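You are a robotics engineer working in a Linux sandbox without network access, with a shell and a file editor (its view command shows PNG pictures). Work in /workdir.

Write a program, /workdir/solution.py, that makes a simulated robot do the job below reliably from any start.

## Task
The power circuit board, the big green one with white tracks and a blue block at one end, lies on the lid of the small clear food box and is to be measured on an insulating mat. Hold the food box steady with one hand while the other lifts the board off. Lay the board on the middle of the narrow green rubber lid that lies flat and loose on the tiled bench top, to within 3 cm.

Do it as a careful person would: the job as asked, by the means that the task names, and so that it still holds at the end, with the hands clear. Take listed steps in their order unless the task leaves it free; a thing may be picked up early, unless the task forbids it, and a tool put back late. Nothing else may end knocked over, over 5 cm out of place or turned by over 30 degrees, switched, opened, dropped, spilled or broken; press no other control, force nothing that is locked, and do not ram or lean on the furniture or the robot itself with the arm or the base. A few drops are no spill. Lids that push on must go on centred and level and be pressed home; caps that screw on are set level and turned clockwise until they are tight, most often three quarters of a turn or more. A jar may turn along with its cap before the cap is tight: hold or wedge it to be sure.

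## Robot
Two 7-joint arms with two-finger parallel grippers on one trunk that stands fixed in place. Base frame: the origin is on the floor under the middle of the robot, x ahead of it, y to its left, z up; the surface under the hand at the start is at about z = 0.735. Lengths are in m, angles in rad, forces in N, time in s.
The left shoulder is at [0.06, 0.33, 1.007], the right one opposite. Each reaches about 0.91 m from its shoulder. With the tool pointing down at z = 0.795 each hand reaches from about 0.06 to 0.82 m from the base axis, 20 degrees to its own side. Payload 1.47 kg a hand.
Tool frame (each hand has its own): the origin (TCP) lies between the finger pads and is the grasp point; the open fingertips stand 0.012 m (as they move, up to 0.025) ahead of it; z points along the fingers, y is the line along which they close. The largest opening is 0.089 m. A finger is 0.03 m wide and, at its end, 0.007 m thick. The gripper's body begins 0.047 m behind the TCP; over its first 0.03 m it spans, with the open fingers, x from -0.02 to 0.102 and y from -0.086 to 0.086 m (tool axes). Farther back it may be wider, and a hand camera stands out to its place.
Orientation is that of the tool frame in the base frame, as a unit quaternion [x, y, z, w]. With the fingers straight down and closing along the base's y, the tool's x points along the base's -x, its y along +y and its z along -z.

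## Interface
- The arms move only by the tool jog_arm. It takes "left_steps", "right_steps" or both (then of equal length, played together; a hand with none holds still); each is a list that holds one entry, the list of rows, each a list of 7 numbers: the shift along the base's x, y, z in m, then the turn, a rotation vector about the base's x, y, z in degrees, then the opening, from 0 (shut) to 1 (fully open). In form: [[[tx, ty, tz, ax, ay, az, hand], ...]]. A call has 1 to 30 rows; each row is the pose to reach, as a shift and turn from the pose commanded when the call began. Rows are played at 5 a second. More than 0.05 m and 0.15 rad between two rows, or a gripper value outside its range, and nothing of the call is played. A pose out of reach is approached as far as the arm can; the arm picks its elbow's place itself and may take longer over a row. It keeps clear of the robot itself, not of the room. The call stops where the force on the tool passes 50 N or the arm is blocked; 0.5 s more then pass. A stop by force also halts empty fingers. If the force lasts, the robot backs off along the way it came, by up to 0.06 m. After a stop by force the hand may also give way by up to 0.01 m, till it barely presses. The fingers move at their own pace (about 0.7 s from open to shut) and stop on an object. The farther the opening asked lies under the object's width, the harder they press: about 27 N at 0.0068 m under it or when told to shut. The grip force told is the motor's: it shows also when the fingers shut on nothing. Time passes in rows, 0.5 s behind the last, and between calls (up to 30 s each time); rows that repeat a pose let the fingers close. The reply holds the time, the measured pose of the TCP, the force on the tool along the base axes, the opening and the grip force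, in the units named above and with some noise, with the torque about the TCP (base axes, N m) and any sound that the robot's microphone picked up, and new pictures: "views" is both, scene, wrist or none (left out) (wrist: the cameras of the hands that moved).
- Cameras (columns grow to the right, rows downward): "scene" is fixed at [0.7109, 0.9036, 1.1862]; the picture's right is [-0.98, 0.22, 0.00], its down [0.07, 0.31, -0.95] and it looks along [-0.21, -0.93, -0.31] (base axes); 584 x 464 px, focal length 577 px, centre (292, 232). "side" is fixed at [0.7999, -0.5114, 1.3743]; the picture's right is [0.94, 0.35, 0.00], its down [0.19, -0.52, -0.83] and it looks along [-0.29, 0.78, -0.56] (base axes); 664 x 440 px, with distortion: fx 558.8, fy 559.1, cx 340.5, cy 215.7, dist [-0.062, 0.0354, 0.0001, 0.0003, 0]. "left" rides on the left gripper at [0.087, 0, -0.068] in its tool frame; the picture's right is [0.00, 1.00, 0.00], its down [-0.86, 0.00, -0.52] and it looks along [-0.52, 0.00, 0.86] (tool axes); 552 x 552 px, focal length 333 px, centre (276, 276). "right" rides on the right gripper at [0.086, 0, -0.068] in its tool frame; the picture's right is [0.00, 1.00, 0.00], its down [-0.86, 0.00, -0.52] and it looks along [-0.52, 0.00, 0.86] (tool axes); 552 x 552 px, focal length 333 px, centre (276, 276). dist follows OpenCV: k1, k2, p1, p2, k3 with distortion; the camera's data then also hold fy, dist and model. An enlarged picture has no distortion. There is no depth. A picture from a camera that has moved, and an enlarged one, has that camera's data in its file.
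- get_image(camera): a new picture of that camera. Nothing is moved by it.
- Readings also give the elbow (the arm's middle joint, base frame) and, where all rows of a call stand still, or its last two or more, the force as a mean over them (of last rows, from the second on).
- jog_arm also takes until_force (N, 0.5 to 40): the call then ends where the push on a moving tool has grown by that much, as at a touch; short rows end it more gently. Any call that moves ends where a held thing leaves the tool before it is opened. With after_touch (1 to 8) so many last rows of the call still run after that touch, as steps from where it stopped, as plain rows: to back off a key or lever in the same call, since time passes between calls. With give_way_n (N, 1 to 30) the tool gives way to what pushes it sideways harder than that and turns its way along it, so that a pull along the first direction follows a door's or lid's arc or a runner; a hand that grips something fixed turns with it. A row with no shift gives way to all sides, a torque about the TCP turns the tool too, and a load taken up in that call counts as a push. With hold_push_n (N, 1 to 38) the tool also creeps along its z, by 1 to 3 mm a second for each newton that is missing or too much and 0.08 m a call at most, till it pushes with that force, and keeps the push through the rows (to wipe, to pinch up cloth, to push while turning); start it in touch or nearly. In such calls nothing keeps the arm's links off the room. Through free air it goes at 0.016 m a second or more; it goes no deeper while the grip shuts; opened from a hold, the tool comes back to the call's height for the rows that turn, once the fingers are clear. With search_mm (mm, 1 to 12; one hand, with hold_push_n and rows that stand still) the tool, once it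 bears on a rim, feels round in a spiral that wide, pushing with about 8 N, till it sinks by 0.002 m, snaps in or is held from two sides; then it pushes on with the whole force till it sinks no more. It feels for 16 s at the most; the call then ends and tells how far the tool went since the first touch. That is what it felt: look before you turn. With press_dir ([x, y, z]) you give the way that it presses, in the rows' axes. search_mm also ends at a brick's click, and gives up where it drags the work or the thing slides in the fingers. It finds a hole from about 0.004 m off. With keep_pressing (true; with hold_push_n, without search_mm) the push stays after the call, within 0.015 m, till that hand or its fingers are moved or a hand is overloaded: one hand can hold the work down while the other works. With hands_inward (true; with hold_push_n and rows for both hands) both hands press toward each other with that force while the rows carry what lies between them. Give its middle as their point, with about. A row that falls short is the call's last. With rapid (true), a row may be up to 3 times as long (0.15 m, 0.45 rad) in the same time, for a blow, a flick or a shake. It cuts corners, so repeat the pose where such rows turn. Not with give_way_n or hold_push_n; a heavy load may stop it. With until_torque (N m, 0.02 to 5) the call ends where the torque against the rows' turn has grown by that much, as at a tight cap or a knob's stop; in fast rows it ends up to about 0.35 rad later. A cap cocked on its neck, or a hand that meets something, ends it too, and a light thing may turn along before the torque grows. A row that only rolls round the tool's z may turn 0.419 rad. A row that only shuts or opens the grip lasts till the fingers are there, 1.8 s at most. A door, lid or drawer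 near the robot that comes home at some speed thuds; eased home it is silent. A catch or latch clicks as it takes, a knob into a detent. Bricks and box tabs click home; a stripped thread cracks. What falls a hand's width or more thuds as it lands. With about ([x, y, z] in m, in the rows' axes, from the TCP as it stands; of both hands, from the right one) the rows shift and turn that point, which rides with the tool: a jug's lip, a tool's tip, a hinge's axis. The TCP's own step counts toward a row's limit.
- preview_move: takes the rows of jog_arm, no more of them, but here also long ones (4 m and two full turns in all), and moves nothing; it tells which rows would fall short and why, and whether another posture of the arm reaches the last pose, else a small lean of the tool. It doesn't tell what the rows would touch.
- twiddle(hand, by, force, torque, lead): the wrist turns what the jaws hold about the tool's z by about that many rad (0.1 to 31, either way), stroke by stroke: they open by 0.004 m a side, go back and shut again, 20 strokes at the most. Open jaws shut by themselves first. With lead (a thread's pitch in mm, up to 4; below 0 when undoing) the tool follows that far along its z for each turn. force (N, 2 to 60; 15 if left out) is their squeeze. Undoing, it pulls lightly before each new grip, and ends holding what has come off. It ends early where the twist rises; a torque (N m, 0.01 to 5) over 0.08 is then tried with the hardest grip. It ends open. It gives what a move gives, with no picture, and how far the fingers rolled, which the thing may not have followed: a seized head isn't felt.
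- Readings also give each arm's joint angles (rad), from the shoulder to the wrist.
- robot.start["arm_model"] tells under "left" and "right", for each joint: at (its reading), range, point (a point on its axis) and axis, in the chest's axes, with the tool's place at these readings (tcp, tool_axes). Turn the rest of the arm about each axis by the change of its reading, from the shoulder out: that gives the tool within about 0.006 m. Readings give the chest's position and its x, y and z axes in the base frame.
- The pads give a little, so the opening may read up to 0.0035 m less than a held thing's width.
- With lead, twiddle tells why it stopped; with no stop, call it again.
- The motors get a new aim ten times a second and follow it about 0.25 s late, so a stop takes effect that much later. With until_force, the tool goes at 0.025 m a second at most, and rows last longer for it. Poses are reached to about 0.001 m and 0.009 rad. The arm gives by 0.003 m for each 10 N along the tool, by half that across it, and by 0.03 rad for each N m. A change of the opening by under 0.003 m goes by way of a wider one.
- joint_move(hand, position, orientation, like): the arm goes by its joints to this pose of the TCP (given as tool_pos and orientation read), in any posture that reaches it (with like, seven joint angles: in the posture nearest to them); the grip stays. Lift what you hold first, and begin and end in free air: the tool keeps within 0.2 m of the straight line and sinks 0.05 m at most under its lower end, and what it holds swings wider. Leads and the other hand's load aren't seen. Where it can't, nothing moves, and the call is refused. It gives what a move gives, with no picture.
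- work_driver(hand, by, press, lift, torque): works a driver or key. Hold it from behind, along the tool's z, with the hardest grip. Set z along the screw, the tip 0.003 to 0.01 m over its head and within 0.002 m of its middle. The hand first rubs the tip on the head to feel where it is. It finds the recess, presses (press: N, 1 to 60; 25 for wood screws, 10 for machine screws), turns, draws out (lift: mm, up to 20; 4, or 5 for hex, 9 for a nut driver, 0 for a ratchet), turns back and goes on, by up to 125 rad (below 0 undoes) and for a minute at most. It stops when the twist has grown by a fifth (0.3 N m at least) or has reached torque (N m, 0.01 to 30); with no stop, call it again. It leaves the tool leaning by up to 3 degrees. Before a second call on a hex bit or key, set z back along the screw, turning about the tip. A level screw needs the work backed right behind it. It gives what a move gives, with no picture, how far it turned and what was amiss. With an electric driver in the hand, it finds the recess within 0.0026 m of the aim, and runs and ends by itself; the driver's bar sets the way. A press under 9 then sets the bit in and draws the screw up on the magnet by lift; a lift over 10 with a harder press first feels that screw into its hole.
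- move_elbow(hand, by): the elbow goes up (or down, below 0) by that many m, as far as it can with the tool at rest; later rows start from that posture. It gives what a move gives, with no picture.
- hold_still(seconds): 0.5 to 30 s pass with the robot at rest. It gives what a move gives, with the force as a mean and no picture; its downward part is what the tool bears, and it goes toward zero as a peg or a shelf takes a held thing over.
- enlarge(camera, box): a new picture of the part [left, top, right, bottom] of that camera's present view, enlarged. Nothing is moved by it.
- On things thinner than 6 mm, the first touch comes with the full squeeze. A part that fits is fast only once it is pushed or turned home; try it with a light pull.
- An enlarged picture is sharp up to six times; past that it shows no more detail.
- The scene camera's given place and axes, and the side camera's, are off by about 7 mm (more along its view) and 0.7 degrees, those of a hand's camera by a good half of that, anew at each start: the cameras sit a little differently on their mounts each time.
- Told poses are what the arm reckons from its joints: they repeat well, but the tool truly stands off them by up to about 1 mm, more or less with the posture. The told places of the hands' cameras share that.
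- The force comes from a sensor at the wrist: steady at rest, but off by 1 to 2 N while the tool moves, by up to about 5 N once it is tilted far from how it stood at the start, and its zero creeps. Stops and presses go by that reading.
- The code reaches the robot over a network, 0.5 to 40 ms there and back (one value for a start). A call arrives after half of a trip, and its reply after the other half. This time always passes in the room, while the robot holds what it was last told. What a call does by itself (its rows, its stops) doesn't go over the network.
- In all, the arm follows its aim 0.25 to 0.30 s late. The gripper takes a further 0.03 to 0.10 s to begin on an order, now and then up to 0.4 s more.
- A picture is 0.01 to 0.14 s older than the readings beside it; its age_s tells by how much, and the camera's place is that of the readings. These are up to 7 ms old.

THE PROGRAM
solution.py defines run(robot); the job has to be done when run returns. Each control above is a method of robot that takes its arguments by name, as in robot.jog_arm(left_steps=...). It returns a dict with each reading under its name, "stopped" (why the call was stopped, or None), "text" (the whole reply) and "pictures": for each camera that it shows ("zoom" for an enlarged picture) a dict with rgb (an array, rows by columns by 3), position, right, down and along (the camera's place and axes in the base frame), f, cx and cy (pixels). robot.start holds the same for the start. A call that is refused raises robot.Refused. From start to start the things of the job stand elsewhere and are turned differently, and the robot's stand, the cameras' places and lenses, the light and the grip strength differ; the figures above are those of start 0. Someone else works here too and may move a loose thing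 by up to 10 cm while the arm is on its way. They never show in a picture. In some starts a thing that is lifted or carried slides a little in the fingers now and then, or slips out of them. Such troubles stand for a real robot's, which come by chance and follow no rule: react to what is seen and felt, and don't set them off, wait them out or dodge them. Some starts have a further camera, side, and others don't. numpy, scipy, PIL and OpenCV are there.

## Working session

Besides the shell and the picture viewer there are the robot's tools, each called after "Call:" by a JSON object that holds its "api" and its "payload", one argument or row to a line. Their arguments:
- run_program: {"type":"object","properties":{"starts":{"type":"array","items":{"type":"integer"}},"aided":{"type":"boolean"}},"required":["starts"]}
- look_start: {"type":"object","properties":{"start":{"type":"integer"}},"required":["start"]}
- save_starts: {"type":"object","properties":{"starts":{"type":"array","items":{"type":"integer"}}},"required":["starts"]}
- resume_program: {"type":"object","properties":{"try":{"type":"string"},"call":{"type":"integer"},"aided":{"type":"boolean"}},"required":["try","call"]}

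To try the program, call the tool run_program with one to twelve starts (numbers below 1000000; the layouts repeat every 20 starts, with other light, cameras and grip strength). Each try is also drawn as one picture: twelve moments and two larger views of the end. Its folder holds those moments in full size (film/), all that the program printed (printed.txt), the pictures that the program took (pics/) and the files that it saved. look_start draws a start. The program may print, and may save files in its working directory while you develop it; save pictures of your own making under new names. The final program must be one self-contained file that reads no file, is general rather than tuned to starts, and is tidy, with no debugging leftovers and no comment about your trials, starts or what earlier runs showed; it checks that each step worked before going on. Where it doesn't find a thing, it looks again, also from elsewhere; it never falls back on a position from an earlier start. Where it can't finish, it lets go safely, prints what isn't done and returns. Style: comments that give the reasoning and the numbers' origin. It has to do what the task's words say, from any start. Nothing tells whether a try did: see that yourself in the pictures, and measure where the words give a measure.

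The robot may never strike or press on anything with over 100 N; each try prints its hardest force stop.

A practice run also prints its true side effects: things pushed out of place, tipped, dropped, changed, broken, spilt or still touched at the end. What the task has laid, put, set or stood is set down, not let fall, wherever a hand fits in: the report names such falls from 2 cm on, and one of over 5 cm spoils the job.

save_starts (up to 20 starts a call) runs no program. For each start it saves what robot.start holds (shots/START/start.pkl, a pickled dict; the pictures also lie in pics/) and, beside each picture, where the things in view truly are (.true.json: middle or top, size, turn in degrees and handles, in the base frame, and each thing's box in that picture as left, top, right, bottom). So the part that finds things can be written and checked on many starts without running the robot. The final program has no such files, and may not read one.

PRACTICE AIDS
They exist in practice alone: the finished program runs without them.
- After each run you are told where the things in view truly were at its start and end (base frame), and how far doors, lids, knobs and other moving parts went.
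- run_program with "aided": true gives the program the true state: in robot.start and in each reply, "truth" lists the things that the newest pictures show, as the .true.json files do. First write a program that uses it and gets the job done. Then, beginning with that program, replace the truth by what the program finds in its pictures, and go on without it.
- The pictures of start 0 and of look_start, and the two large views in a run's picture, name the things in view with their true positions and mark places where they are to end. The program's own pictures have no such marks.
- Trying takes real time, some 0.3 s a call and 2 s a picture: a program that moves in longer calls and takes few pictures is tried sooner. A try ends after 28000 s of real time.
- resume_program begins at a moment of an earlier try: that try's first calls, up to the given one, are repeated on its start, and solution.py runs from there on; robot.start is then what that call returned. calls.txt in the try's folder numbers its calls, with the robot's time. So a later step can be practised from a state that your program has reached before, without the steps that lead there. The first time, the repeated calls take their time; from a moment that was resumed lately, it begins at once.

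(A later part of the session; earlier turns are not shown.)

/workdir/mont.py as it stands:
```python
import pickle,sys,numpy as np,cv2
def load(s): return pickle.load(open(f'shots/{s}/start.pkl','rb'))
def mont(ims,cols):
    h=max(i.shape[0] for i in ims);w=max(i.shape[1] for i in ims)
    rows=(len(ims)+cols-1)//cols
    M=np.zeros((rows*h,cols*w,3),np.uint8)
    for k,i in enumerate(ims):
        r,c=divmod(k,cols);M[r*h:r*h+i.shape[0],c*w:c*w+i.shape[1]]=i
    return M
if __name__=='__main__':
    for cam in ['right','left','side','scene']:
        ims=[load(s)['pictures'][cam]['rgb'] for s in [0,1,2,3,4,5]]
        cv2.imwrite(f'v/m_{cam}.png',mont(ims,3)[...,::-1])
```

View /workdir/v/a.png

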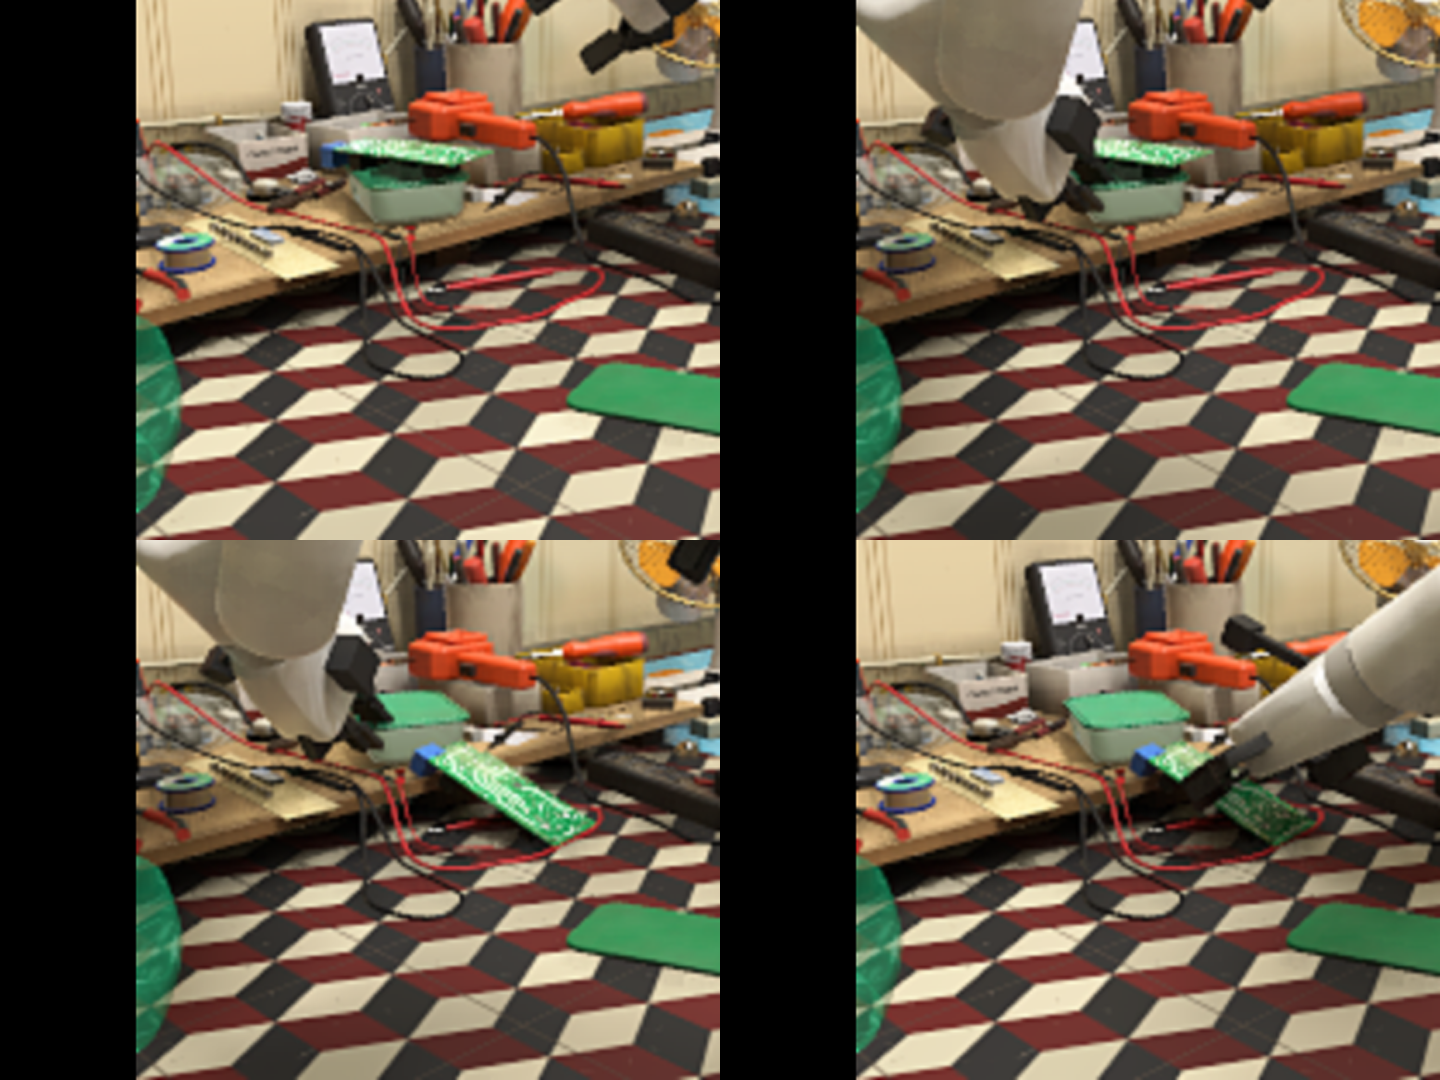

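Call:
{"api": "run_program", "payload": {
  "starts": [41224,41325,41426,41527,41628,41729,41830,41931,42048,42156,42273,42399]
}}

```text
start 41224: the program ran to its end; ended at 81 s after 75 calls; force stops 0; side effects: none; picture: runs/025_start41224/film.png
truly, at the start (base frame, m): small food box middle [0.805, 0.056, 0.797], turned -112.0 degrees; power circuit board middle [0.794, 0.061, 0.829], turned -77.0 degrees; spare green lid middle [0.365, 0.212, 0.737], turned -166.0 degrees; soldering gun plug middle [0.518, -0.075, 0.773], turned -99.0 degrees; power strip switch middle [0.549, -0.08, 0.765], turned to 12.0 degrees (shut -12.0, open 12.0); soldering gun cord middle [0.579, -0.071, 0.758]; power strip middle [0.597, -0.087, 0.748], turned -99.0 degrees; red multimeter probe middle [0.67, 0.065, 0.739], turned 70.0 degrees; red analogue probe middle [0.731, -0.116, 0.784], turned -161.0 degrees; steel wire middle [0.747, -0.15, 0.782], turned -90.0 degrees; black analogue probe middle [0.753, -0.022, 0.784], turned 122.0 degrees; paper scrap middle [0.766, -0.031, 0.78], its own corners [[0.731, -0.018, 0.78], [0.744, -0.061, 0.78], [0.802, -0.044, 0.78], [0.789, -0.001, 0.78]], 100% lying open; red clip jaw middle [0.719, 0.113, 0.787], turned to -0.0 degrees (shut 0.0, open 28.0); red clip lead middle [0.667, 0.128, 0.75]; crocodile clip middle [0.72, 0.112, 0.782], turned -40.0 degrees; steel cap middle [0.691, -0.227, 0.743], turned -90.0 degrees
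truly, at the end (base frame, m): small food box middle [0.806, 0.055, 0.797], turned -112.0 degrees; power circuit board middle [0.367, 0.213, 0.751], turned -76.0 degrees; spare green lid middle [0.365, 0.212, 0.737], turned -166.0 degrees; soldering gun plug middle [0.518, -0.075, 0.773], turned -99.0 degrees; power strip switch middle [0.549, -0.08, 0.765], turned to 12.0 degrees (shut -12.0, open 12.0); soldering gun cord middle [0.579, -0.071, 0.758]; power strip middle [0.597, -0.087, 0.748], turned -99.0 degrees; green carrier bag middle [0.608, 0.587, 0.762]; key scrap board middle [0.625, 0.505, 0.746], turned -80.0 degrees; yellow scrap board middle [0.648, 0.528, 0.758], turned -58.0 degrees; red multimeter probe middle [0.67, 0.065, 0.739], turned 70.0 degrees; red clip lead middle [0.667, 0.128, 0.75]
truly, parts that move: power strip switch turns from -12 (shut) to 12 (open) degrees: 12 at the start, 12 to 12 on the way, 12 at the end; red clip jaw turns from 0 (shut) to 28 (open) degrees: -0 at the start, -0 to -0 on the way, -0 at the end; black clip jaw turns from 0 (shut) to 28 (open) degrees: -0 at the start, -0 to -0 on the way, -0 at the end; soldering gun trigger slides from 0 (shut) to 4 (open) mm: -0 at the start, -0 to -0 on the way, -0 at the end; combination pliers handle turns from 0 (shut) to 32 (open) degrees: -0 at the start, -0 to -0 on the way, -0 at the end
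Done: the board lies on the middle of the rubber lid.

start 41325: the program ran to its end; ended at 81 s after 75 calls; force stops 0; side effects: none; picture: runs/025_start41325/film.png
truly, at the start (base frame, m): small food box middle [0.855, 0.056, 0.797], turned -112.0 degrees; power circuit board middle [0.844, 0.061, 0.829], turned -77.0 degrees; spare green lid middle [0.511, 0.233, 0.737], turned -145.0 degrees; soldering gun plug middle [0.568, -0.075, 0.773], turned -99.0 degrees; power strip switch middle [0.599, -0.08, 0.765], turned to 12.0 degrees (shut -12.0, open 12.0); soldering gun cord middle [0.629, -0.071, 0.758]; power strip middle [0.647, -0.087, 0.748], turned -99.0 degrees; black clip lead middle [0.719, 0.142, 0.752]; red clip lead middle [0.717, 0.128, 0.75]
truly, at the end (base frame, m): small food box middle [0.856, 0.054, 0.797], turned -113.0 degrees; power circuit board middle [0.511, 0.234, 0.751], turned -55.0 degrees; spare green lid middle [0.511, 0.233, 0.737], turned -145.0 degrees; soldering gun plug middle [0.568, -0.075, 0.773], turned -99.0 degrees; power strip switch middle [0.599, -0.08, 0.765], turned to 12.0 degrees (shut -12.0, open 12.0); soldering gun cord middle [0.629, -0.071, 0.758]; power strip middle [0.647, -0.087, 0.748], turned -99.0 degrees; red multimeter probe middle [0.72, 0.065, 0.739], turned 70.0 degrees; red clip lead middle [0.717, 0.128, 0.75]; black clip lead middle [0.719, 0.142, 0.752]; crocodile clip middle [0.77, 0.112, 0.782], turned -40.0 degrees; red clip jaw middle [0.769, 0.113, 0.787], turned to -0.0 degrees (shut 0.0, open 28.0); crocodile clip middle [0.785, 0.128, 0.782], turned 10.0 degrees; black clip jaw middle [0.784, 0.128, 0.787], turned to -0.0 degrees (shut 0.0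, open 28.0); red multimeter lead middle [0.809, 0.133, 0.774]; black analogue probe middle [0.803, -0.022, 0.784], turned 122.0 degrees
truly, parts that move: power strip switch turns from -12 (shut) to 12 (open) degrees: 12 at the start, 12 to 12 on the way, 12 at the end; black clip jaw turns from 0 (shut) to 28 (open) degrees: -0 at the start, -0 to -0 on the way, -0 at the end; red clip jaw turns from 0 (shut) to 28 (open) degrees: -0 at the start, -0 to -0 on the way, -0 at the end; soldering gun trigger slides from 0 (shut) to 4 (open) mm: -0 at the start, -0 to -0 on the way, -0 at the end; front stand clip turns from 0 (shut) to 28 (open) degrees: -0 at the start, -0 to -0 on the way, -0 at the end; combination pliers handle turns from 0 (shut) to 32 (open) degrees: -0 at the start, -0 to -0 on the way, -0 at the end
Done: the board lies on the middle of the rubber lid.

start 41426: the program ran to its end; ended at 83 s after 75 calls; force stops 0; side effects: none; picture: runs/025_start41426/film.png
truly, at the start (base frame, m): small food box middle [0.855, 0.056, 0.797], turned -112.0 degrees; power circuit board middle [0.844, 0.061, 0.829], turned -77.0 degrees; spare green lid middle [0.488, 0.116, 0.737], turned 172.0 degrees; soldering gun plug middle [0.568, -0.075, 0.773], turned -99.0 degrees; power strip switch middle [0.599, -0.08, 0.765], turned to 12.0 degrees (shut -12.0, open 12.0); soldering gun cord middle [0.629, -0.071, 0.758]; power strip middle [0.647, -0.087, 0.748], turned -99.0 degrees; steel cap middle [0.741, -0.227, 0.743], turned -90.0 degrees; thermostat middle [0.79, -0.236, 0.79], turned -55.0 degrees; black clip lead middle [0.719, 0.142, 0.752]; steel wire middle [0.797, -0.15, 0.782], turned -90.0 degrees;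 red clip lead middle [0.717, 0.128, 0.75]; red analogue probe middle [0.781, -0.116, 0.784], turned -161.0 degrees; fan plug middle [0.772, -0.305, 0.769], turned -100.0 degrees; key scrap board middle [0.675, 0.505, 0.746], turned -80.0 degrees
truly, at the end (base frame, m): small food box middle [0.853, 0.057, 0.797], turned -112.0 degrees; power circuit board middle [0.488, 0.117, 0.751], turned -98.0 degrees; spare green lid middle [0.488, 0.116, 0.737], turned 172.0 degrees; soldering gun plug middle [0.568, -0.075, 0.773], turned -99.0 degrees; power strip switch middle [0.599, -0.08, 0.765], turned to 12.0 degrees (shut -12.0, open 12.0); soldering gun cord middle [0.629, -0.071, 0.758]; power strip middle [0.647, -0.087, 0.748], turned -99.0 degrees; red multimeter probe middle [0.72, 0.065, 0.739], turned 70.0 degrees; red clip lead middle [0.717, 0.128, 0.75]; black clip lead middle [0.719, 0.142, 0.752]; green carrier bag middle [0.658, 0.587, 0.762]
truly, parts that move: power strip switch turns from -12 (shut) to 12 (open) degrees: 12 at the start, 12 to 12 on the way, 12 at the end; black clip jaw turns from 0 (shut) to 28 (open) degrees: -0 at the start, -0 to -0 on the way, -0 at the end; red clip jaw turns from 0 (shut) to 28 (open) degrees: -0 at the start, -0 to -0 on the way, -0 at the end; front stand clip turns from 0 (shut) to 28 (open) degrees: -0 at the start, -0 to -0 on the way, -0 at the end; soldering gun trigger slides from 0 (shut) to 4 (open) mm: -0 at the start, -0 to -0 on the way, -0 at the end; combination pliers handle turns from 0 (shut) to 32 (open) degrees: -0 at the start, -0 to -0 on the way, -0 at the end
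Done: the board lies on the middle of the rubber lid.

start 41527: the program ran to its end; ended at 78 s after 74 calls; force stops 0; side effects: none; picture: runs/025_start41527/film.png
truly, at the start (base frame, m): small food box middle [0.805, 0.056, 0.797], turned -112.0 degrees; power circuit board middle [0.794, 0.061, 0.829], turned -77.0 degrees; spare green lid middle [0.383, 0.268, 0.737], turned 126.0 degrees; soldering gun plug middle [0.518, -0.074, 0.773], turned -99.0 degrees; power strip switch middle [0.55, -0.08, 0.765], turned to 12.0 degrees (shut -12.0, open 12.0); soldering gun cord middle [0.579, -0.071, 0.758]; power strip middle [0.597, -0.087, 0.748], turned -99.0 degrees; black clip lead middle [0.669, 0.143, 0.752]; red clip lead middle [0.667, 0.128, 0.75]; red clip jaw middle [0.719, 0.113, 0.787], turned to -0.0 degrees (shut 0.0, open 28.0); crocodile clip middle [0.72, 0.112, 0.782], turned -40.0 degrees; black clip jaw middle [0.734, 0.128, 0.787], turned to -0.0 degrees (shut 0.0, open 28.0); crocodile clip middle [0.735, 0.128, 0.782], turned 10.0 degrees
truly, at the end (base frame, m): small food box middle [0.804, 0.056, 0.797], turned -111.0 degrees; power circuit board middle [0.382, 0.267, 0.751], turned 36.0 degrees; spare green lid middle [0.383, 0.268, 0.737], turned 126.0 degrees; soldering gun plug middle [0.518, -0.074, 0.773], turned -99.0 degrees; power strip switch middle [0.55, -0.08, 0.765], turned to 12.0 degrees (shut -12.0, open 12.0); soldering gun cord middle [0.579, -0.071, 0.758]; power strip middle [0.597, -0.087, 0.748], turned -99.0 degrees; red clip lead middle [0.667, 0.128, 0.75]; black clip lead middle [0.669, 0.143, 0.752]; red multimeter probe middle [0.67, 0.066, 0.739], turned 70.0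 degrees; crocodile clip middle [0.72, 0.112, 0.782], turned -40.0 degrees; red clip jaw middle [0.719, 0.113, 0.787], turned to -0.0 degrees (shut 0.0, open 28.0); crocodile clip middle [0.735, 0.128, 0.782], turned 10.0 degrees; black clip jaw middle [0.734, 0.128, 0.787], turned to -0.0 degrees (shut 0.0, open 28.0); red multimeter lead middle [0.759, 0.133, 0.774]; green carrier bag middle [0.608, 0.587, 0.762]
truly, parts that move: power strip switch turns from -12 (shut) to 12 (open) degrees: 12 at the start, 12 to 12 on the way, 12 at the end; red clip jaw turns from 0 (shut) to 28 (open) degrees: -0 at the start, -0 to -0 on the way, -0 at the end; black clip jaw turns from 0 (shut) to 28 (open) degrees: -0 at the start, -0 to -0 on the way, -0 at the end; soldering gun trigger slides from 0 (shut) to 4 (open) mm: -0 at the start, -0 to -0 on the way, -0 at the end; combination pliers handle turns from 0 (shut) to 32 (open) degrees: -0 at the start, -0 to -0 on the way, -0 at the end
Done: the board lies on the middle of the rubber lid.

start 41628: the program ran to its end; ended at 86 s after 76 calls; force stops 0; side effects: none; picture: runs/025_start41628/film.png
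truly, at the start (base frame, m): small food box middle [0.805, 0.056, 0.797], turned -112.0 degrees; power circuit board middle [0.794, 0.061, 0.829], turned -77.0 degrees; spare green lid middle [0.32, 0.17, 0.737], turned -45.0 degrees; soldering gun plug middle [0.518, -0.075, 0.773], turned -99.0 degrees; power strip switch middle [0.549, -0.08, 0.765], turned to 12.0 degrees (shut -12.0, open 12.0); soldering gun cord middle [0.579, -0.071, 0.758]; power strip middle [0.597, -0.087, 0.748], turned -99.0 degrees; key scrap board middle [0.625, 0.505, 0.746], turned -80.0 degrees; black clip lead middle [0.669, 0.142, 0.752]; red clip lead middle [0.667, 0.128, 0.75]; long nose pliers middle [0.779, 0.319, 0.785], turned -98.0 degrees; long nose pliers handle middle [0.765, 0.34, 0.785], turned to 0.0 degrees (shut 0.0, open 32.0); yellow scrap board middle [0.648, 0.528, 0.758], turned -58.0 degrees; black multimeter lead middle [0.753, 0.206, 0.776]; red clip jaw middle [0.719, 0.113, 0.787], turned to -0.0 degrees (shut 0.0, open 28.0); crocodile clip middle [0.72, 0.112, 0.782], turned -40.0 degrees
truly, at the end (base frame, m): small food box middle [0.806, 0.054, 0.797], turned -112.0 degrees; power circuit board middle [0.318, 0.171, 0.751], turned 45.0 degrees; spare green lid middle [0.32, 0.17, 0.737], turned -45.0 degrees; soldering gun plug middle [0.518, -0.075, 0.773], turned -99.0 degrees; power strip switch middle [0.549, -0.08, 0.765], turned to 12.0 degrees (shut -12.0, open 12.0); soldering gun cord middle [0.579, -0.071, 0.758]; power strip middle [0.597, -0.087, 0.748], turned -99.0 degrees; red multimeter probe middle [0.67, 0.065, 0.739], turned 70.0 degrees; red clip lead middle [0.667, 0.128, 0.75]; black clip lead middle [0.669, 0.142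, 0.752]; crocodile clip middle [0.72, 0.112, 0.782], turned -40.0 degrees; red clip jaw middle [0.719, 0.113, 0.787], turned to -0.0 degrees (shut 0.0, open 28.0); green carrier bag middle [0.608, 0.587, 0.762]; key scrap board middle [0.625, 0.505, 0.746], turned -80.0 degrees; yellow scrap board middle [0.648, 0.528, 0.758], turned -58.0 degrees; crocodile clip middle [0.735, 0.128, 0.782], turned 10.0 degrees
truly, parts that move: power strip switch turns from -12 (shut) to 12 (open) degrees: 12 at the start, 12 to 12 on the way, 12 at the end; long nose pliers handle turns from 0 (shut) to 32 (open) degrees: 0 at the start, 0 to 0 on the way, 0 at the end; red clip jaw turns from 0 (shut) to 28 (open) degrees: -0 at the start, -0 to -0 on the way, -0 at the end; black clip jaw turns from 0 (shut) to 28 (open) degrees: -0 at the start, -0 to -0 on the way, -0 at the end; front stand clip turns from 0 (shut) to 28 (open) degrees: -0 at the start, -0 to -0 on the way, -0 at the end; soldering gun trigger slides from 0 (shut) to 4 (open) mm: -0 at the start, -0 to -0 on the way, -0 at the end; combination pliers handle turns from 0 (shut) to 32 (open) degrees: -0 at the start, -0 to -0 on the way, -0 at the end
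Done: the board lies on the middle of the rubber lid.

start 41729: the program ran to its end; ended at 78 s after 75 calls; force stops 0; side effects: none; picture: runs/025_start41729/film.png
truly, at the start (base frame, m): small food box middle [0.855, 0.056, 0.797], turned -112.0 degrees; power circuit board middle [0.844, 0.061, 0.829], turned -77.0 degrees; spare green lid middle [0.434, 0.089, 0.737], turned 49.0 degrees; soldering gun plug middle [0.568, -0.075, 0.773], turned -99.0 degrees; power strip switch middle [0.599, -0.08, 0.765], turned to 12.0 degrees (shut -12.0, open 12.0); soldering gun cord middle [0.629, -0.071, 0.758]; black clip lead middle [0.719, 0.142, 0.752]; power strip middle [0.647, -0.087, 0.748], turned -99.0 degrees; red clip lead middle [0.717, 0.128, 0.75]; crocodile clip middle [0.77, 0.112, 0.782], turned -40.0 degrees; red clip jaw middle [0.769, 0.113, 0.787], turned to -0.0 degrees (shut 0.0, open 28.0); red multimeter probe middle [0.72, 0.065, 0.739], turned 70.0 degrees; crocodile clip middle [0.785, 0.128, 0.782], turned 10.0 degrees; black clip jaw middle [0.784, 0.128, 0.787], turned to -0.0 degrees (shut 0.0, open 28.0); black multimeter lead middle [0.803, 0.206, 0.776]; black multimeter probe middle [0.829, 0.178, 0.784], turned 1.0 degrees
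truly, at the end (base frame, m): small food box middle [0.856, 0.054, 0.797], turned -112.0 degrees; power circuit board middle [0.434, 0.089, 0.751], turned -41.0 degrees; spare green lid middle [0.434, 0.089, 0.737], turned 49.0 degrees; soldering gun plug middle [0.568, -0.075, 0.773], turned -99.0 degrees; power strip switch middle [0.599, -0.08, 0.765], turned to 12.0 degrees (shut -12.0, open 12.0); soldering gun cord middle [0.629, -0.071, 0.758]; power strip middle [0.647, -0.087, 0.748], turned -99.0 degrees; green carrier bag middle [0.658, 0.587, 0.762]
truly, parts that move: power strip switch turns from -12 (shut) to 12 (open) degrees: 12 at the start, 12 to 12 on the way, 12 at the end; red clip jaw turns from 0 (shut) to 28 (open) degrees: -0 at the start, -0 to -0 on the way, -0 at the end; black clip jaw turns from 0 (shut) to 28 (open) degrees: -0 at the start, -0 to -0 on the way, -0 at the end; front stand clip turns from 0 (shut) to 28 (open) degrees: -0 at the start, -0 to -0 on the way, -0 at the end; soldering gun trigger slides from 0 (shut) to 4 (open) mm: -0 at the start, -0 to -0 on the way, -0 at the end; combination pliers handle turns from 0 (shut) to 32 (open) degrees: -0 at the start, -0 to -0 on the way, -0 at the end
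Done: the board lies on the middle of the rubber lid.

start 41830: the program ran to its end; ended at 83 s after 76 calls; force stops 0; side effects: none; picture: runs/025_start41830/film.png
truly, at the start (base frame, m): small food box middle [0.805, 0.056, 0.797], turned -112.0 degrees; power circuit board middle [0.794, 0.061, 0.829], turned -77.0 degrees; spare green lid middle [0.37, 0.287, 0.737], turned 152.0 degrees; soldering gun plug middle [0.518, -0.075, 0.773], turned -99.0 degrees; power strip switch middle [0.549, -0.08, 0.765], turned to 12.0 degrees (shut -12.0, open 12.0); soldering gun cord middle [0.579, -0.071, 0.758]; power strip middle [0.597, -0.087, 0.748], turned -99.0 degrees; key scrap board middle [0.625, 0.505, 0.746], turned -80.0 degrees; black clip lead middle [0.669, 0.142, 0.752]; red clip lead middle [0.667, 0.128, 0.75]; yellow scrap board middle [0.648, 0.528, 0.758], turned -58.0 degrees; long nose pliers middle [0.779, 0.319, 0.785], turned -98.0 degrees; long nose pliers handle middle [0.765, 0.34, 0.785], turned to 0.0 degrees (shut 0.0, open 32.0); black multimeter lead middle [0.753, 0.206, 0.776]; red clip jaw middle [0.719, 0.113, 0.787], turned to -0.0 degrees (shut 0.0, open 28.0); crocodile clip middle [0.72, 0.112, 0.782], turned -40.0 degrees
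truly, at the end (base frame, m): small food box middle [0.806, 0.052, 0.797], turned -112.0 degrees; power circuit board middle [0.366, 0.287, 0.751], turned 61.0 degrees; spare green lid middle [0.37, 0.287, 0.737], turned 152.0 degrees; soldering gun plug middle [0.518, -0.075, 0.773], turned -99.0 degrees; power strip switch middle [0.549, -0.08, 0.765], turned to 12.0 degrees (shut -12.0, open 12.0); red clip lead middle [0.667, 0.128, 0.75]; black clip lead middle [0.669, 0.142, 0.752]; soldering gun cord middle [0.579, -0.071, 0.758]; red multimeter probe middle [0.67, 0.065, 0.739], turned 70.0 degrees; power strip middle [0.597, -0.087, 0.748], turned -99.0 degrees; crocodile clip middle [0.72, 0.112, 0.782], turned -40.0 degrees; red clip jaw middle [0.719, 0.113, 0.787], turned to -0.0 degrees (shut 0.0, open 28.0); crocodile clip middle [0.735, 0.128, 0.782], turned 10.0 degrees; black clip jaw middle [0.734, 0.128, 0.787], turned to -0.0 degrees (shut 0.0, open 28.0); red multimeter lead middle [0.759, 0.133, 0.774]; black multimeter lead middle [0.753, 0.206, 0.776]
truly, parts that move: power strip switch turns from -12 (shut) to 12 (open) degrees: 12 at the start, 12 to 12 on the way, 12 at the end; long nose pliers handle turns from 0 (shut) to 32 (open) degrees: 0 at the start, 0 to 0 on the way, 0 at the end; red clip jaw turns from 0 (shut) to 28 (open) degrees: -0 at the start, -0 to -0 on the way, -0 at the end; black clip jaw turns from 0 (shut) to 28 (open) degrees: -0 at the start, -0 to -0 on the way, -0 at the end; front stand clip turns from 0 (shut) to 28 (open) degrees: -0 at the start, -0 to -0 on the way, -0 at the end; soldering gun trigger slides from 0 (shut) to 4 (open) mm: -0 at the start, -0 to -0 on the way, -0 at the end; combination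 pliers handle turns from 0 (shut) to 32 (open) degrees: -0 at the start, -0 to -0 on the way, -0 at the end
Done: the board lies on the middle of the rubber lid.

start 41931: the program ran to its end; ended at 80 s after 75 calls; force stops 0; side effects: none; picture: runs/025_start41931/film.png
truly, at the start (base frame, m): small food box middle [0.855, 0.006, 0.797], turned -112.0 degrees; power circuit board middle [0.844, 0.011, 0.829], turned -77.0 degrees; spare green lid middle [0.409, 0.041, 0.737], turned -48.0 degrees; soldering gun plug middle [0.568, -0.125, 0.773], turned -99.0 degrees; power strip switch middle [0.599, -0.13, 0.765], turned to 12.0 degrees (shut -12.0, open 12.0); soldering gun cord middle [0.629, -0.121, 0.758]; power strip middle [0.647, -0.137, 0.748], turned -99.0 degrees; black clip lead middle [0.719, 0.092, 0.752]; red clip lead middle [0.717, 0.078, 0.75]; red clip jaw middle [0.769, 0.063, 0.787], turned to -0.0 degrees (shut 0.0, open 28.0); crocodile clip middle [0.77, 0.062, 0.782], turned -40.0 degrees; black clip jaw middle [0.784, 0.078, 0.787], turned to -0.0 degrees (shut 0.0, open 28.0); crocodile clip middle [0.785, 0.078, 0.782], turned 10.0 degrees; red multimeter probe middle [0.72, 0.015, 0.739], turned 70.0 degrees
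truly, at the end (base frame, m): small food box middle [0.856, 0.003, 0.797], turned -112.0 degrees; power circuit board middle [0.408, 0.04, 0.751], turned 43.0 degrees; spare green lid middle [0.409, 0.041, 0.737], turned -48.0 degrees; soldering gun plug middle [0.568, -0.125, 0.773], turned -99.0 degrees; power strip switch middle [0.599, -0.13, 0.765], turned to 12.0 degrees (shut -12.0, open 12.0); soldering gun cord middle [0.629, -0.121, 0.758]; power strip middle [0.647, -0.137, 0.748], turned -99.0 degrees; red multimeter probe middle [0.72, 0.015, 0.739], turned 70.0 degrees; steel cap middle [0.741, -0.277, 0.743], turned -90.0 degrees; red analogue probe middle [0.781, -0.166, 0.784], turned -161.0 degrees; red clip lead middle [0.717, 0.078, 0.75]; steel wire middle [0.797, -0.2, 0.782], turned -90.0 degrees; black clip lead middle [0.719, 0.092, 0.752]; black analogue probe middle [0.803, -0.072, 0.784], turned 122.0 degrees; thermostat middle [0.79, -0.286, 0.79], turned -55.0 degrees; red clip jaw middle [0.769, 0.063, 0.787], turned to -0.0 degrees (shut 0.0, open 28.0)
truly, parts that move: power strip switch turns from -12 (shut) to 12 (open) degrees: 12 at the start, 12 to 12 on the way, 12 at the end; red clip jaw turns from 0 (shut) to 28 (open) degrees: -0 at the start, -0 to -0 on the way, -0 at the end; black clip jaw turns from 0 (shut) to 28 (open) degrees: -0 at the start, -0 to -0 on the way, -0 at the end; front stand clip turns from 0 (shut) to 28 (open) degrees: -0 at the start, -0 to -0 on the way, -0 at the end; soldering gun trigger slides from 0 (shut) to 4 (open) mm: -0 at the start, -0 to -0 on the way, -0 at the end; combination pliers handle turns from 0 (shut) to 32 (open) degrees: -0 at the start, -0 to -0 on the way, -0 at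 the end
Done: the board lies on the middle of the rubber lid.

start 42048: the program ran to its end; ended at 77 s after 73 calls; force stops 0; side effects: none; picture: runs/025_start42048/film.png
truly, at the start (base frame, m): small food box middle [0.805, 0.056, 0.797], turned -112.0 degrees; power circuit board middle [0.794, 0.061, 0.829], turned -77.0 degrees; spare green lid middle [0.32, 0.17, 0.737], turned -45.0 degrees; soldering gun plug middle [0.518, -0.075, 0.773], turned -99.0 degrees; power strip switch middle [0.549, -0.08, 0.765], turned to 12.0 degrees (shut -12.0, open 12.0); soldering gun cord middle [0.579, -0.071, 0.758]; power strip middle [0.597, -0.087, 0.748], turned -99.0 degrees
truly, at the end (base frame, m): small food box middle [0.806, 0.055, 0.797], turned -112.0 degrees; power circuit board middle [0.322, 0.17, 0.751], turned 45.0 degrees; spare green lid middle [0.32, 0.17, 0.737], turned -45.0 degrees; soldering gun plug middle [0.518, -0.075, 0.773], turned -99.0 degrees; power strip switch middle [0.549, -0.08, 0.765], turned to 12.0 degrees (shut -12.0, open 12.0); soldering gun cord middle [0.579, -0.071, 0.758]; power strip middle [0.597, -0.087, 0.748], turned -99.0 degrees; red multimeter probe middle [0.67, 0.065, 0.739], turned 70.0 degrees; red clip lead middle [0.667, 0.128, 0.75]; black clip lead middle [0.669, 0.142, 0.752]; crocodile clip middle [0.72, 0.112, 0.782], turned -40.0 degrees; red clip jaw middle [0.719, 0.113, 0.787], turned to -0.0 degrees (shut 0.0, open 28.0); green carrier bag middle [0.608, 0.587, 0.762]; key scrap board middle [0.625, 0.505, 0.746], turned -80.0 degrees; crocodile clip middle [0.735, 0.128, 0.782], turned 10.0 degrees; black clip jaw middle [0.734, 0.128, 0.787], turned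 to -0.0 degrees (shut 0.0, open 28.0)
truly, parts that move: power strip switch turns from -12 (shut) to 12 (open) degrees: 12 at the start, 12 to 12 on the way, 12 at the end; black clip jaw turns from 0 (shut) to 28 (open) degrees: -0 at the start, -0 to -0 on the way, -0 at the end; red clip jaw turns from 0 (shut) to 28 (open) degrees: -0 at the start, -0 to -0 on the way, -0 at the end; front stand clip turns from 0 (shut) to 28 (open) degrees: -0 at the start, -0 to -0 on the way, -0 at the end; soldering gun trigger slides from 0 (shut) to 4 (open) mm: -0 at the start, -0 to -0 on the way, -0 at the end; combination pliers handle turns from 0 (shut) to 32 (open) degrees: -0 at the start, -0 to -0 on the way, -0 at the end
Done: the board lies on the middle of the rubber lid.

start 42156: the program ran to its end; ended at 84 s after 75 calls; force stops 0; side effects: none; picture: runs/025_start42156/film.png
truly, at the start (base frame, m): small food box middle [0.805, 0.106, 0.797], turned -112.0 degrees; power circuit board middle [0.794, 0.111, 0.829], turned -77.0 degrees; spare green lid middle [0.398, 0.187, 0.737], turned -159.0 degrees; soldering gun plug middle [0.518, -0.025, 0.773], turned -99.0 degrees; power strip switch middle [0.55, -0.03, 0.765], turned to 12.0 degrees (shut -12.0, open 12.0); soldering gun cord middle [0.579, -0.021, 0.758]; power strip middle [0.597, -0.037, 0.748], turned -99.0 degrees; black clip lead middle [0.669, 0.192, 0.752]; steel wire middle [0.747, -0.1, 0.782], turned -90.0 degrees; red analogue probe middle [0.731, -0.066, 0.784], turned -161.0 degrees; steel cap middle [0.691, -0.177, 0.743], turned -90.0 degrees; red clip lead middle [0.667, 0.178, 0.75]; thermostat middle [0.74, -0.186, 0.79], turned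 -55.0 degrees; red multimeter probe middle [0.67, 0.115, 0.739], turned 70.0 degrees; red clip jaw middle [0.719, 0.163, 0.787], turned to -0.0 degrees (shut 0.0, open 28.0); crocodile clip middle [0.72, 0.162, 0.782], turned -40.0 degrees
truly, at the end (base frame, m): small food box middle [0.806, 0.104, 0.797], turned -112.0 degrees; power circuit board middle [0.399, 0.187, 0.751], turned -70.0 degrees; spare green lid middle [0.398, 0.187, 0.737], turned -159.0 degrees; soldering gun plug middle [0.518, -0.025, 0.773], turned -99.0 degrees; power strip switch middle [0.55, -0.03, 0.765], turned to 12.0 degrees (shut -12.0, open 12.0); soldering gun cord middle [0.579, -0.021, 0.758]; power strip middle [0.597, -0.037, 0.748], turned -99.0 degrees; red multimeter probe middle [0.67, 0.115, 0.739], turned 70.0 degrees; red clip lead middle [0.667, 0.178, 0.75]; black clip lead middle [0.669, 0.192, 0.752]; key scrap board middle [0.625, 0.555, 0.746], turned -80.0 degrees; green carrier bag middle [0.608, 0.637, 0.762]; yellow scrap board middle [0.648, 0.578, 0.758], turned -58.0 degrees; crocodile clip middle [0.72, 0.162, 0.782], turned -40.0 degrees; red clip jaw middle [0.719, 0.163, 0.787], turned to -0.0 degrees (shut 0.0, open 28.0)
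truly, parts that move: power strip switch turns from -12 (shut) to 12 (open) degrees: 12 at the start, 12 to 12 on the way, 12 at the end; red clip jaw turns from 0 (shut) to 28 (open) degrees: -0 at the start, -0 to -0 on the way, -0 at the end; black clip jaw turns from 0 (shut) to 28 (open) degrees: -0 at the start, -0 to -0 on the way, -0 at the end; long nose pliers handle turns from 0 (shut) to 32 (open) degrees: 0 at the start, 0 to 0 on the way, 0 at the end; soldering gun trigger slides from 0 (shut) to 4 (open) mm: -0 at the start, -0 to -0 on the way, -0 at the end; combination pliers handle turns from 0 (shut) to 32 (open) degrees: -0 at the start, -0 to -0 on the way, -0 at the end
Done: the board lies on the middle of the rubber lid.

start 42273: the program ran to its end; ended at 83 s after 75 calls; force stops 0; side effects: none; picture: runs/025_start42273/film.png
truly, at the start (base frame, m): small food box middle [0.805, 0.056, 0.797], turned -112.0 degrees; power circuit board middle [0.794, 0.061, 0.829], turned -77.0 degrees; spare green lid middle [0.4, 0.137, 0.737], turned -90.0 degrees; soldering gun plug middle [0.518, -0.075, 0.773], turned -99.0 degrees; power strip switch middle [0.549, -0.08, 0.765], turned to 12.0 degrees (shut -12.0, open 12.0); soldering gun cord middle [0.579, -0.071, 0.758]; black clip lead middle [0.669, 0.142, 0.752]; red clip lead middle [0.667, 0.128, 0.75]; power strip middle [0.597, -0.087, 0.748], turned -99.0 degrees; red clip jaw middle [0.719, 0.113, 0.787], turned to -0.0 degrees (shut 0.0, open 28.0); crocodile clip middle [0.72, 0.112, 0.782], turned -40.0 degrees; black clip jaw middle [0.734, 0.128, 0.787], turned to -0.0 degrees (shut 0.0, open 28.0); crocodile clip middle [0.735, 0.128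, 0.782], turned 10.0 degrees; red multimeter probe middle [0.67, 0.065, 0.739], turned 70.0 degrees; black multimeter lead middle [0.753, 0.206, 0.776]; black multimeter probe middle [0.779, 0.178, 0.784], turned 1.0 degrees
truly, at the end (base frame, m): small food box middle [0.806, 0.055, 0.797], turned -113.0 degrees; power circuit board middle [0.399, 0.136, 0.751], turned 0.0 degrees; spare green lid middle [0.4, 0.137, 0.737], turned -90.0 degrees; soldering gun plug middle [0.518, -0.075, 0.773], turned -99.0 degrees; power strip switch middle [0.549, -0.08, 0.765], turned to 12.0 degrees (shut -12.0, open 12.0); soldering gun cord middle [0.579, -0.071, 0.758]; power strip middle [0.597, -0.087, 0.748], turned -99.0 degrees; red multimeter probe middle [0.67, 0.065, 0.739], turned 70.0 degrees; green carrier bag middle [0.608, 0.587, 0.762]; key scrap board middle [0.625, 0.505, 0.746], turned -80.0 degrees; yellow scrap board middle [0.648, 0.528, 0.758], turned -58.0 degrees; red clip lead middle [0.667, 0.128, 0.75]; black clip lead middle [0.669, 0.142, 0.752]
truly, parts that move: power strip switch turns from -12 (shut) to 12 (open) degrees: 12 at the start, 12 to 12 on the way, 12 at the end; red clip jaw turns from 0 (shut) to 28 (open) degrees: -0 at the start, -0 to -0 on the way, -0 at the end; black clip jaw turns from 0 (shut) to 28 (open) degrees: -0 at the start, -0 to -0 on the way, -0 at the end; soldering gun trigger slides from 0 (shut) to 4 (open) mm: -0 at the start, -0 to -0 on the way, -0 at the end; front stand clip turns from 0 (shut) to 28 (open) degrees: -0 at the start, -0 to -0 on the way, -0 at the end; combination pliers handle turns from 0 (shut) to 32 (open) degrees: -0 at the start, -0 to -0 on the way, -0 at the end
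Done: the board lies on the middle of the rubber lid.

start 42399: the program ran to its end; ended at 80 s after 75 calls; force stops 0; side effects: none; picture: runs/025_start42399/film.png
truly, at the start (base frame, m): small food box middle [0.805, 0.056, 0.797], turned -112.0 degrees; power circuit board middle [0.794, 0.061, 0.829], turned -77.0 degrees; spare green lid middle [0.34, 0.172, 0.737], turned -169.0 degrees; soldering gun plug middle [0.518, -0.075, 0.773], turned -99.0 degrees; power strip switch middle [0.549, -0.08, 0.765], turned to 12.0 degrees (shut -12.0, open 12.0); soldering gun cord middle [0.579, -0.071, 0.758]; power strip middle [0.597, -0.087, 0.748], turned -99.0 degrees; red analogue probe middle [0.731, -0.116, 0.784], turned -161.0 degrees; steel wire middle [0.747, -0.15, 0.782], turned -90.0 degrees; red multimeter probe middle [0.67, 0.065, 0.739], turned 70.0 degrees; black analogue probe middle [0.753, -0.022, 0.784], turned 122.0 degrees; steel cap middle [0.691, -0.227, 0.743], turned -90.0 degrees; thermostat middle [0.74, -0.236, 0.79], turned -55.0 degrees; paper scrap middle [0.766, -0.031, 0.78], its own corners [[0.731, -0.018, 0.78], [0.744, -0.061, 0.78], [0.802, -0.044, 0.78], [0.789, -0.001, 0.78]], 100% lying open; black clip lead middle [0.669, 0.142, 0.752]; red clip lead middle [0.667, 0.128, 0.75]
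truly, at the end (base frame, m): small food box middle [0.806, 0.055, 0.797], turned -112.0 degrees; power circuit board middle [0.34, 0.171, 0.751], turned -78.0 degrees; spare green lid middle [0.34, 0.172, 0.737], turned -169.0 degrees; soldering gun plug middle [0.518, -0.075, 0.773], turned -99.0 degrees; power strip switch middle [0.549, -0.08, 0.765], turned to 12.0 degrees (shut -12.0, open 12.0); soldering gun cord middle [0.579, -0.071, 0.758]; power strip middle [0.597, -0.087, 0.748], turned -99.0 degrees; green carrier bag middle [0.608, 0.587, 0.762]; key scrap board middle [0.625, 0.505, 0.746], turned -80.0 degrees; yellow scrap board middle [0.648, 0.528, 0.758], turned -58.0 degrees
truly, parts that move: power strip switch turns from -12 (shut) to 12 (open) degrees: 12 at the start, 12 to 12 on the way, 12 at the end; red clip jaw turns from 0 (shut) to 28 (open) degrees: -0 at the start, -0 to -0 on the way, -0 at the end; black clip jaw turns from 0 (shut) to 28 (open) degrees: -0 at the start, -0 to -0 on the way, -0 at the end; front stand clip turns from 0 (shut) to 28 (open) degrees: -0 at the start, -0 to -0 on the way, -0 at the end; soldering gun trigger slides from 0 (shut) to 4 (open) mm: -0 at the start, -0 to -0 on the way, -0 at the end; combination pliers handle turns from 0 (shut) to 32 (open) degrees: -0 at the start, -0 to -0 on the way, -0 at the end
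Done: the board lies on the middle of the rubber lid.
```

```bash
cd /workdir && md5sum solution.py final_v2.py && grep -l slipped runs/02[45]_*/printed.txt && python3 -c "
import cv2,glob
from mont import mont
ds=sorted(glob.glob('runs/02[45]_start*'))
ims=[]
for d in ds:
    i=cv2.imread(d+'/film.png')[600:,640:]
    i=cv2.resize(i[:,110:530],None,fx=0.62,fy=0.62,interpolation=cv2.INTER_AREA); cv2.putText(i,d[-5:],(4,16),0,0.55,(255,255,255),2); ims.append(i)
cv2.imwrite('v/a.png',mont(ims,6))
"
```

```text
d07d2e3feee652c54f05a24c20ae24af  solution.py
d07d2e3feee652c54f05a24c20ae24af  final_v2.py
runs/024_start30315/printed.txt
runs/024_start30416/printed.txt
runs/024_start30517/printed.txt
runs/024_start31123/printed.txt
```

View /workdir/v/a.png

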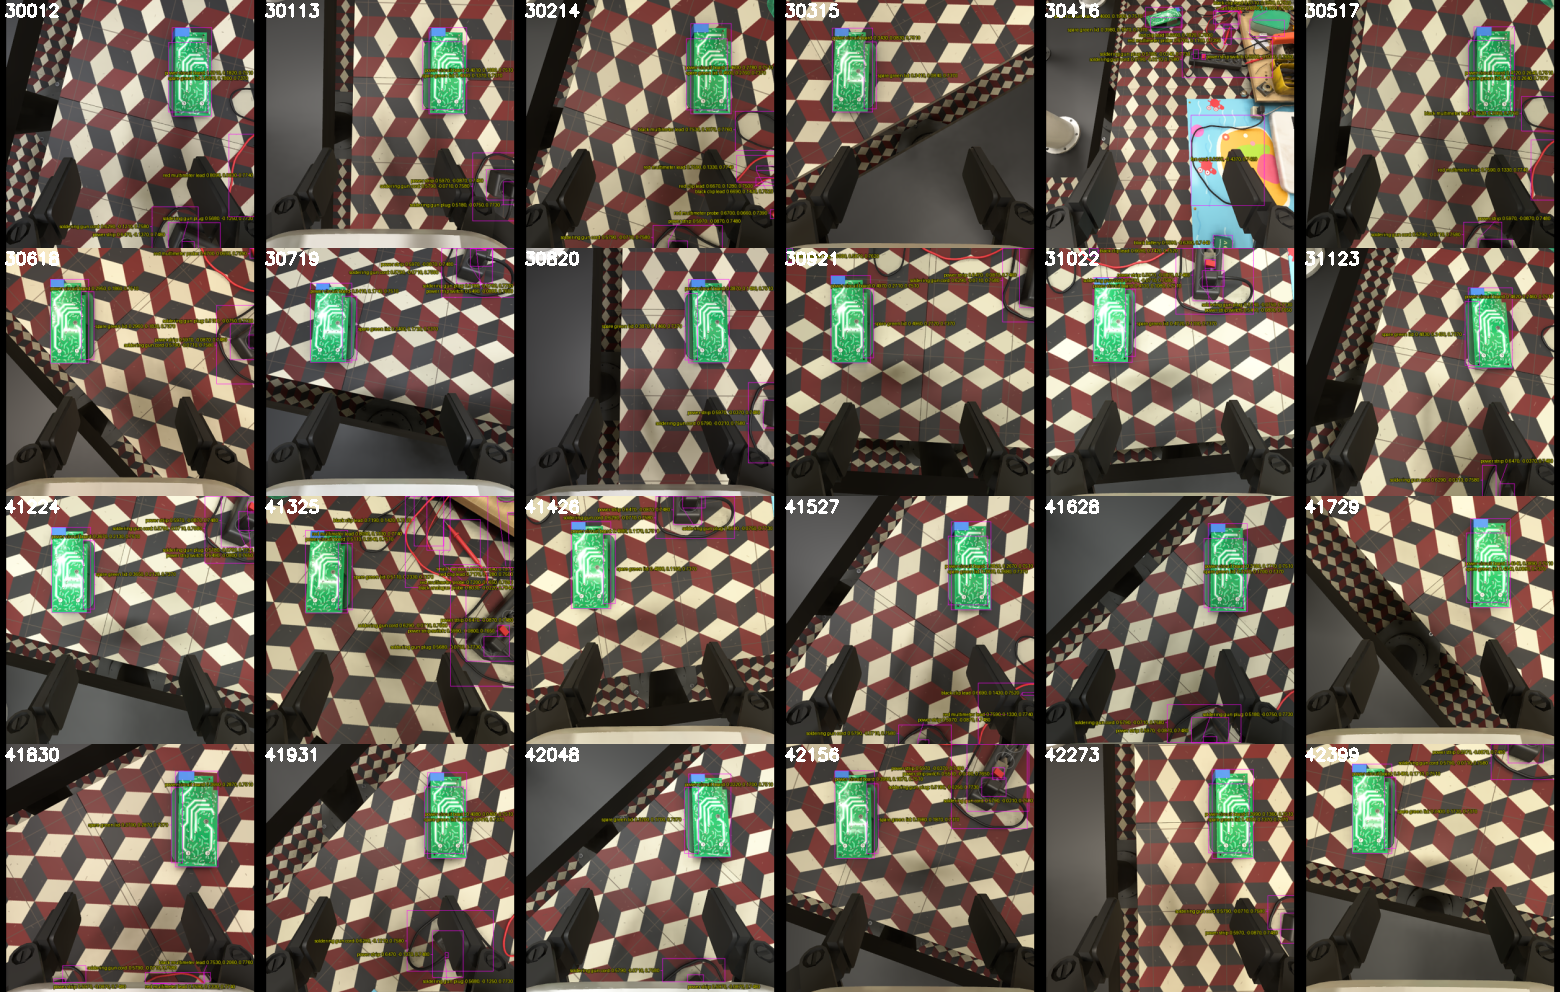

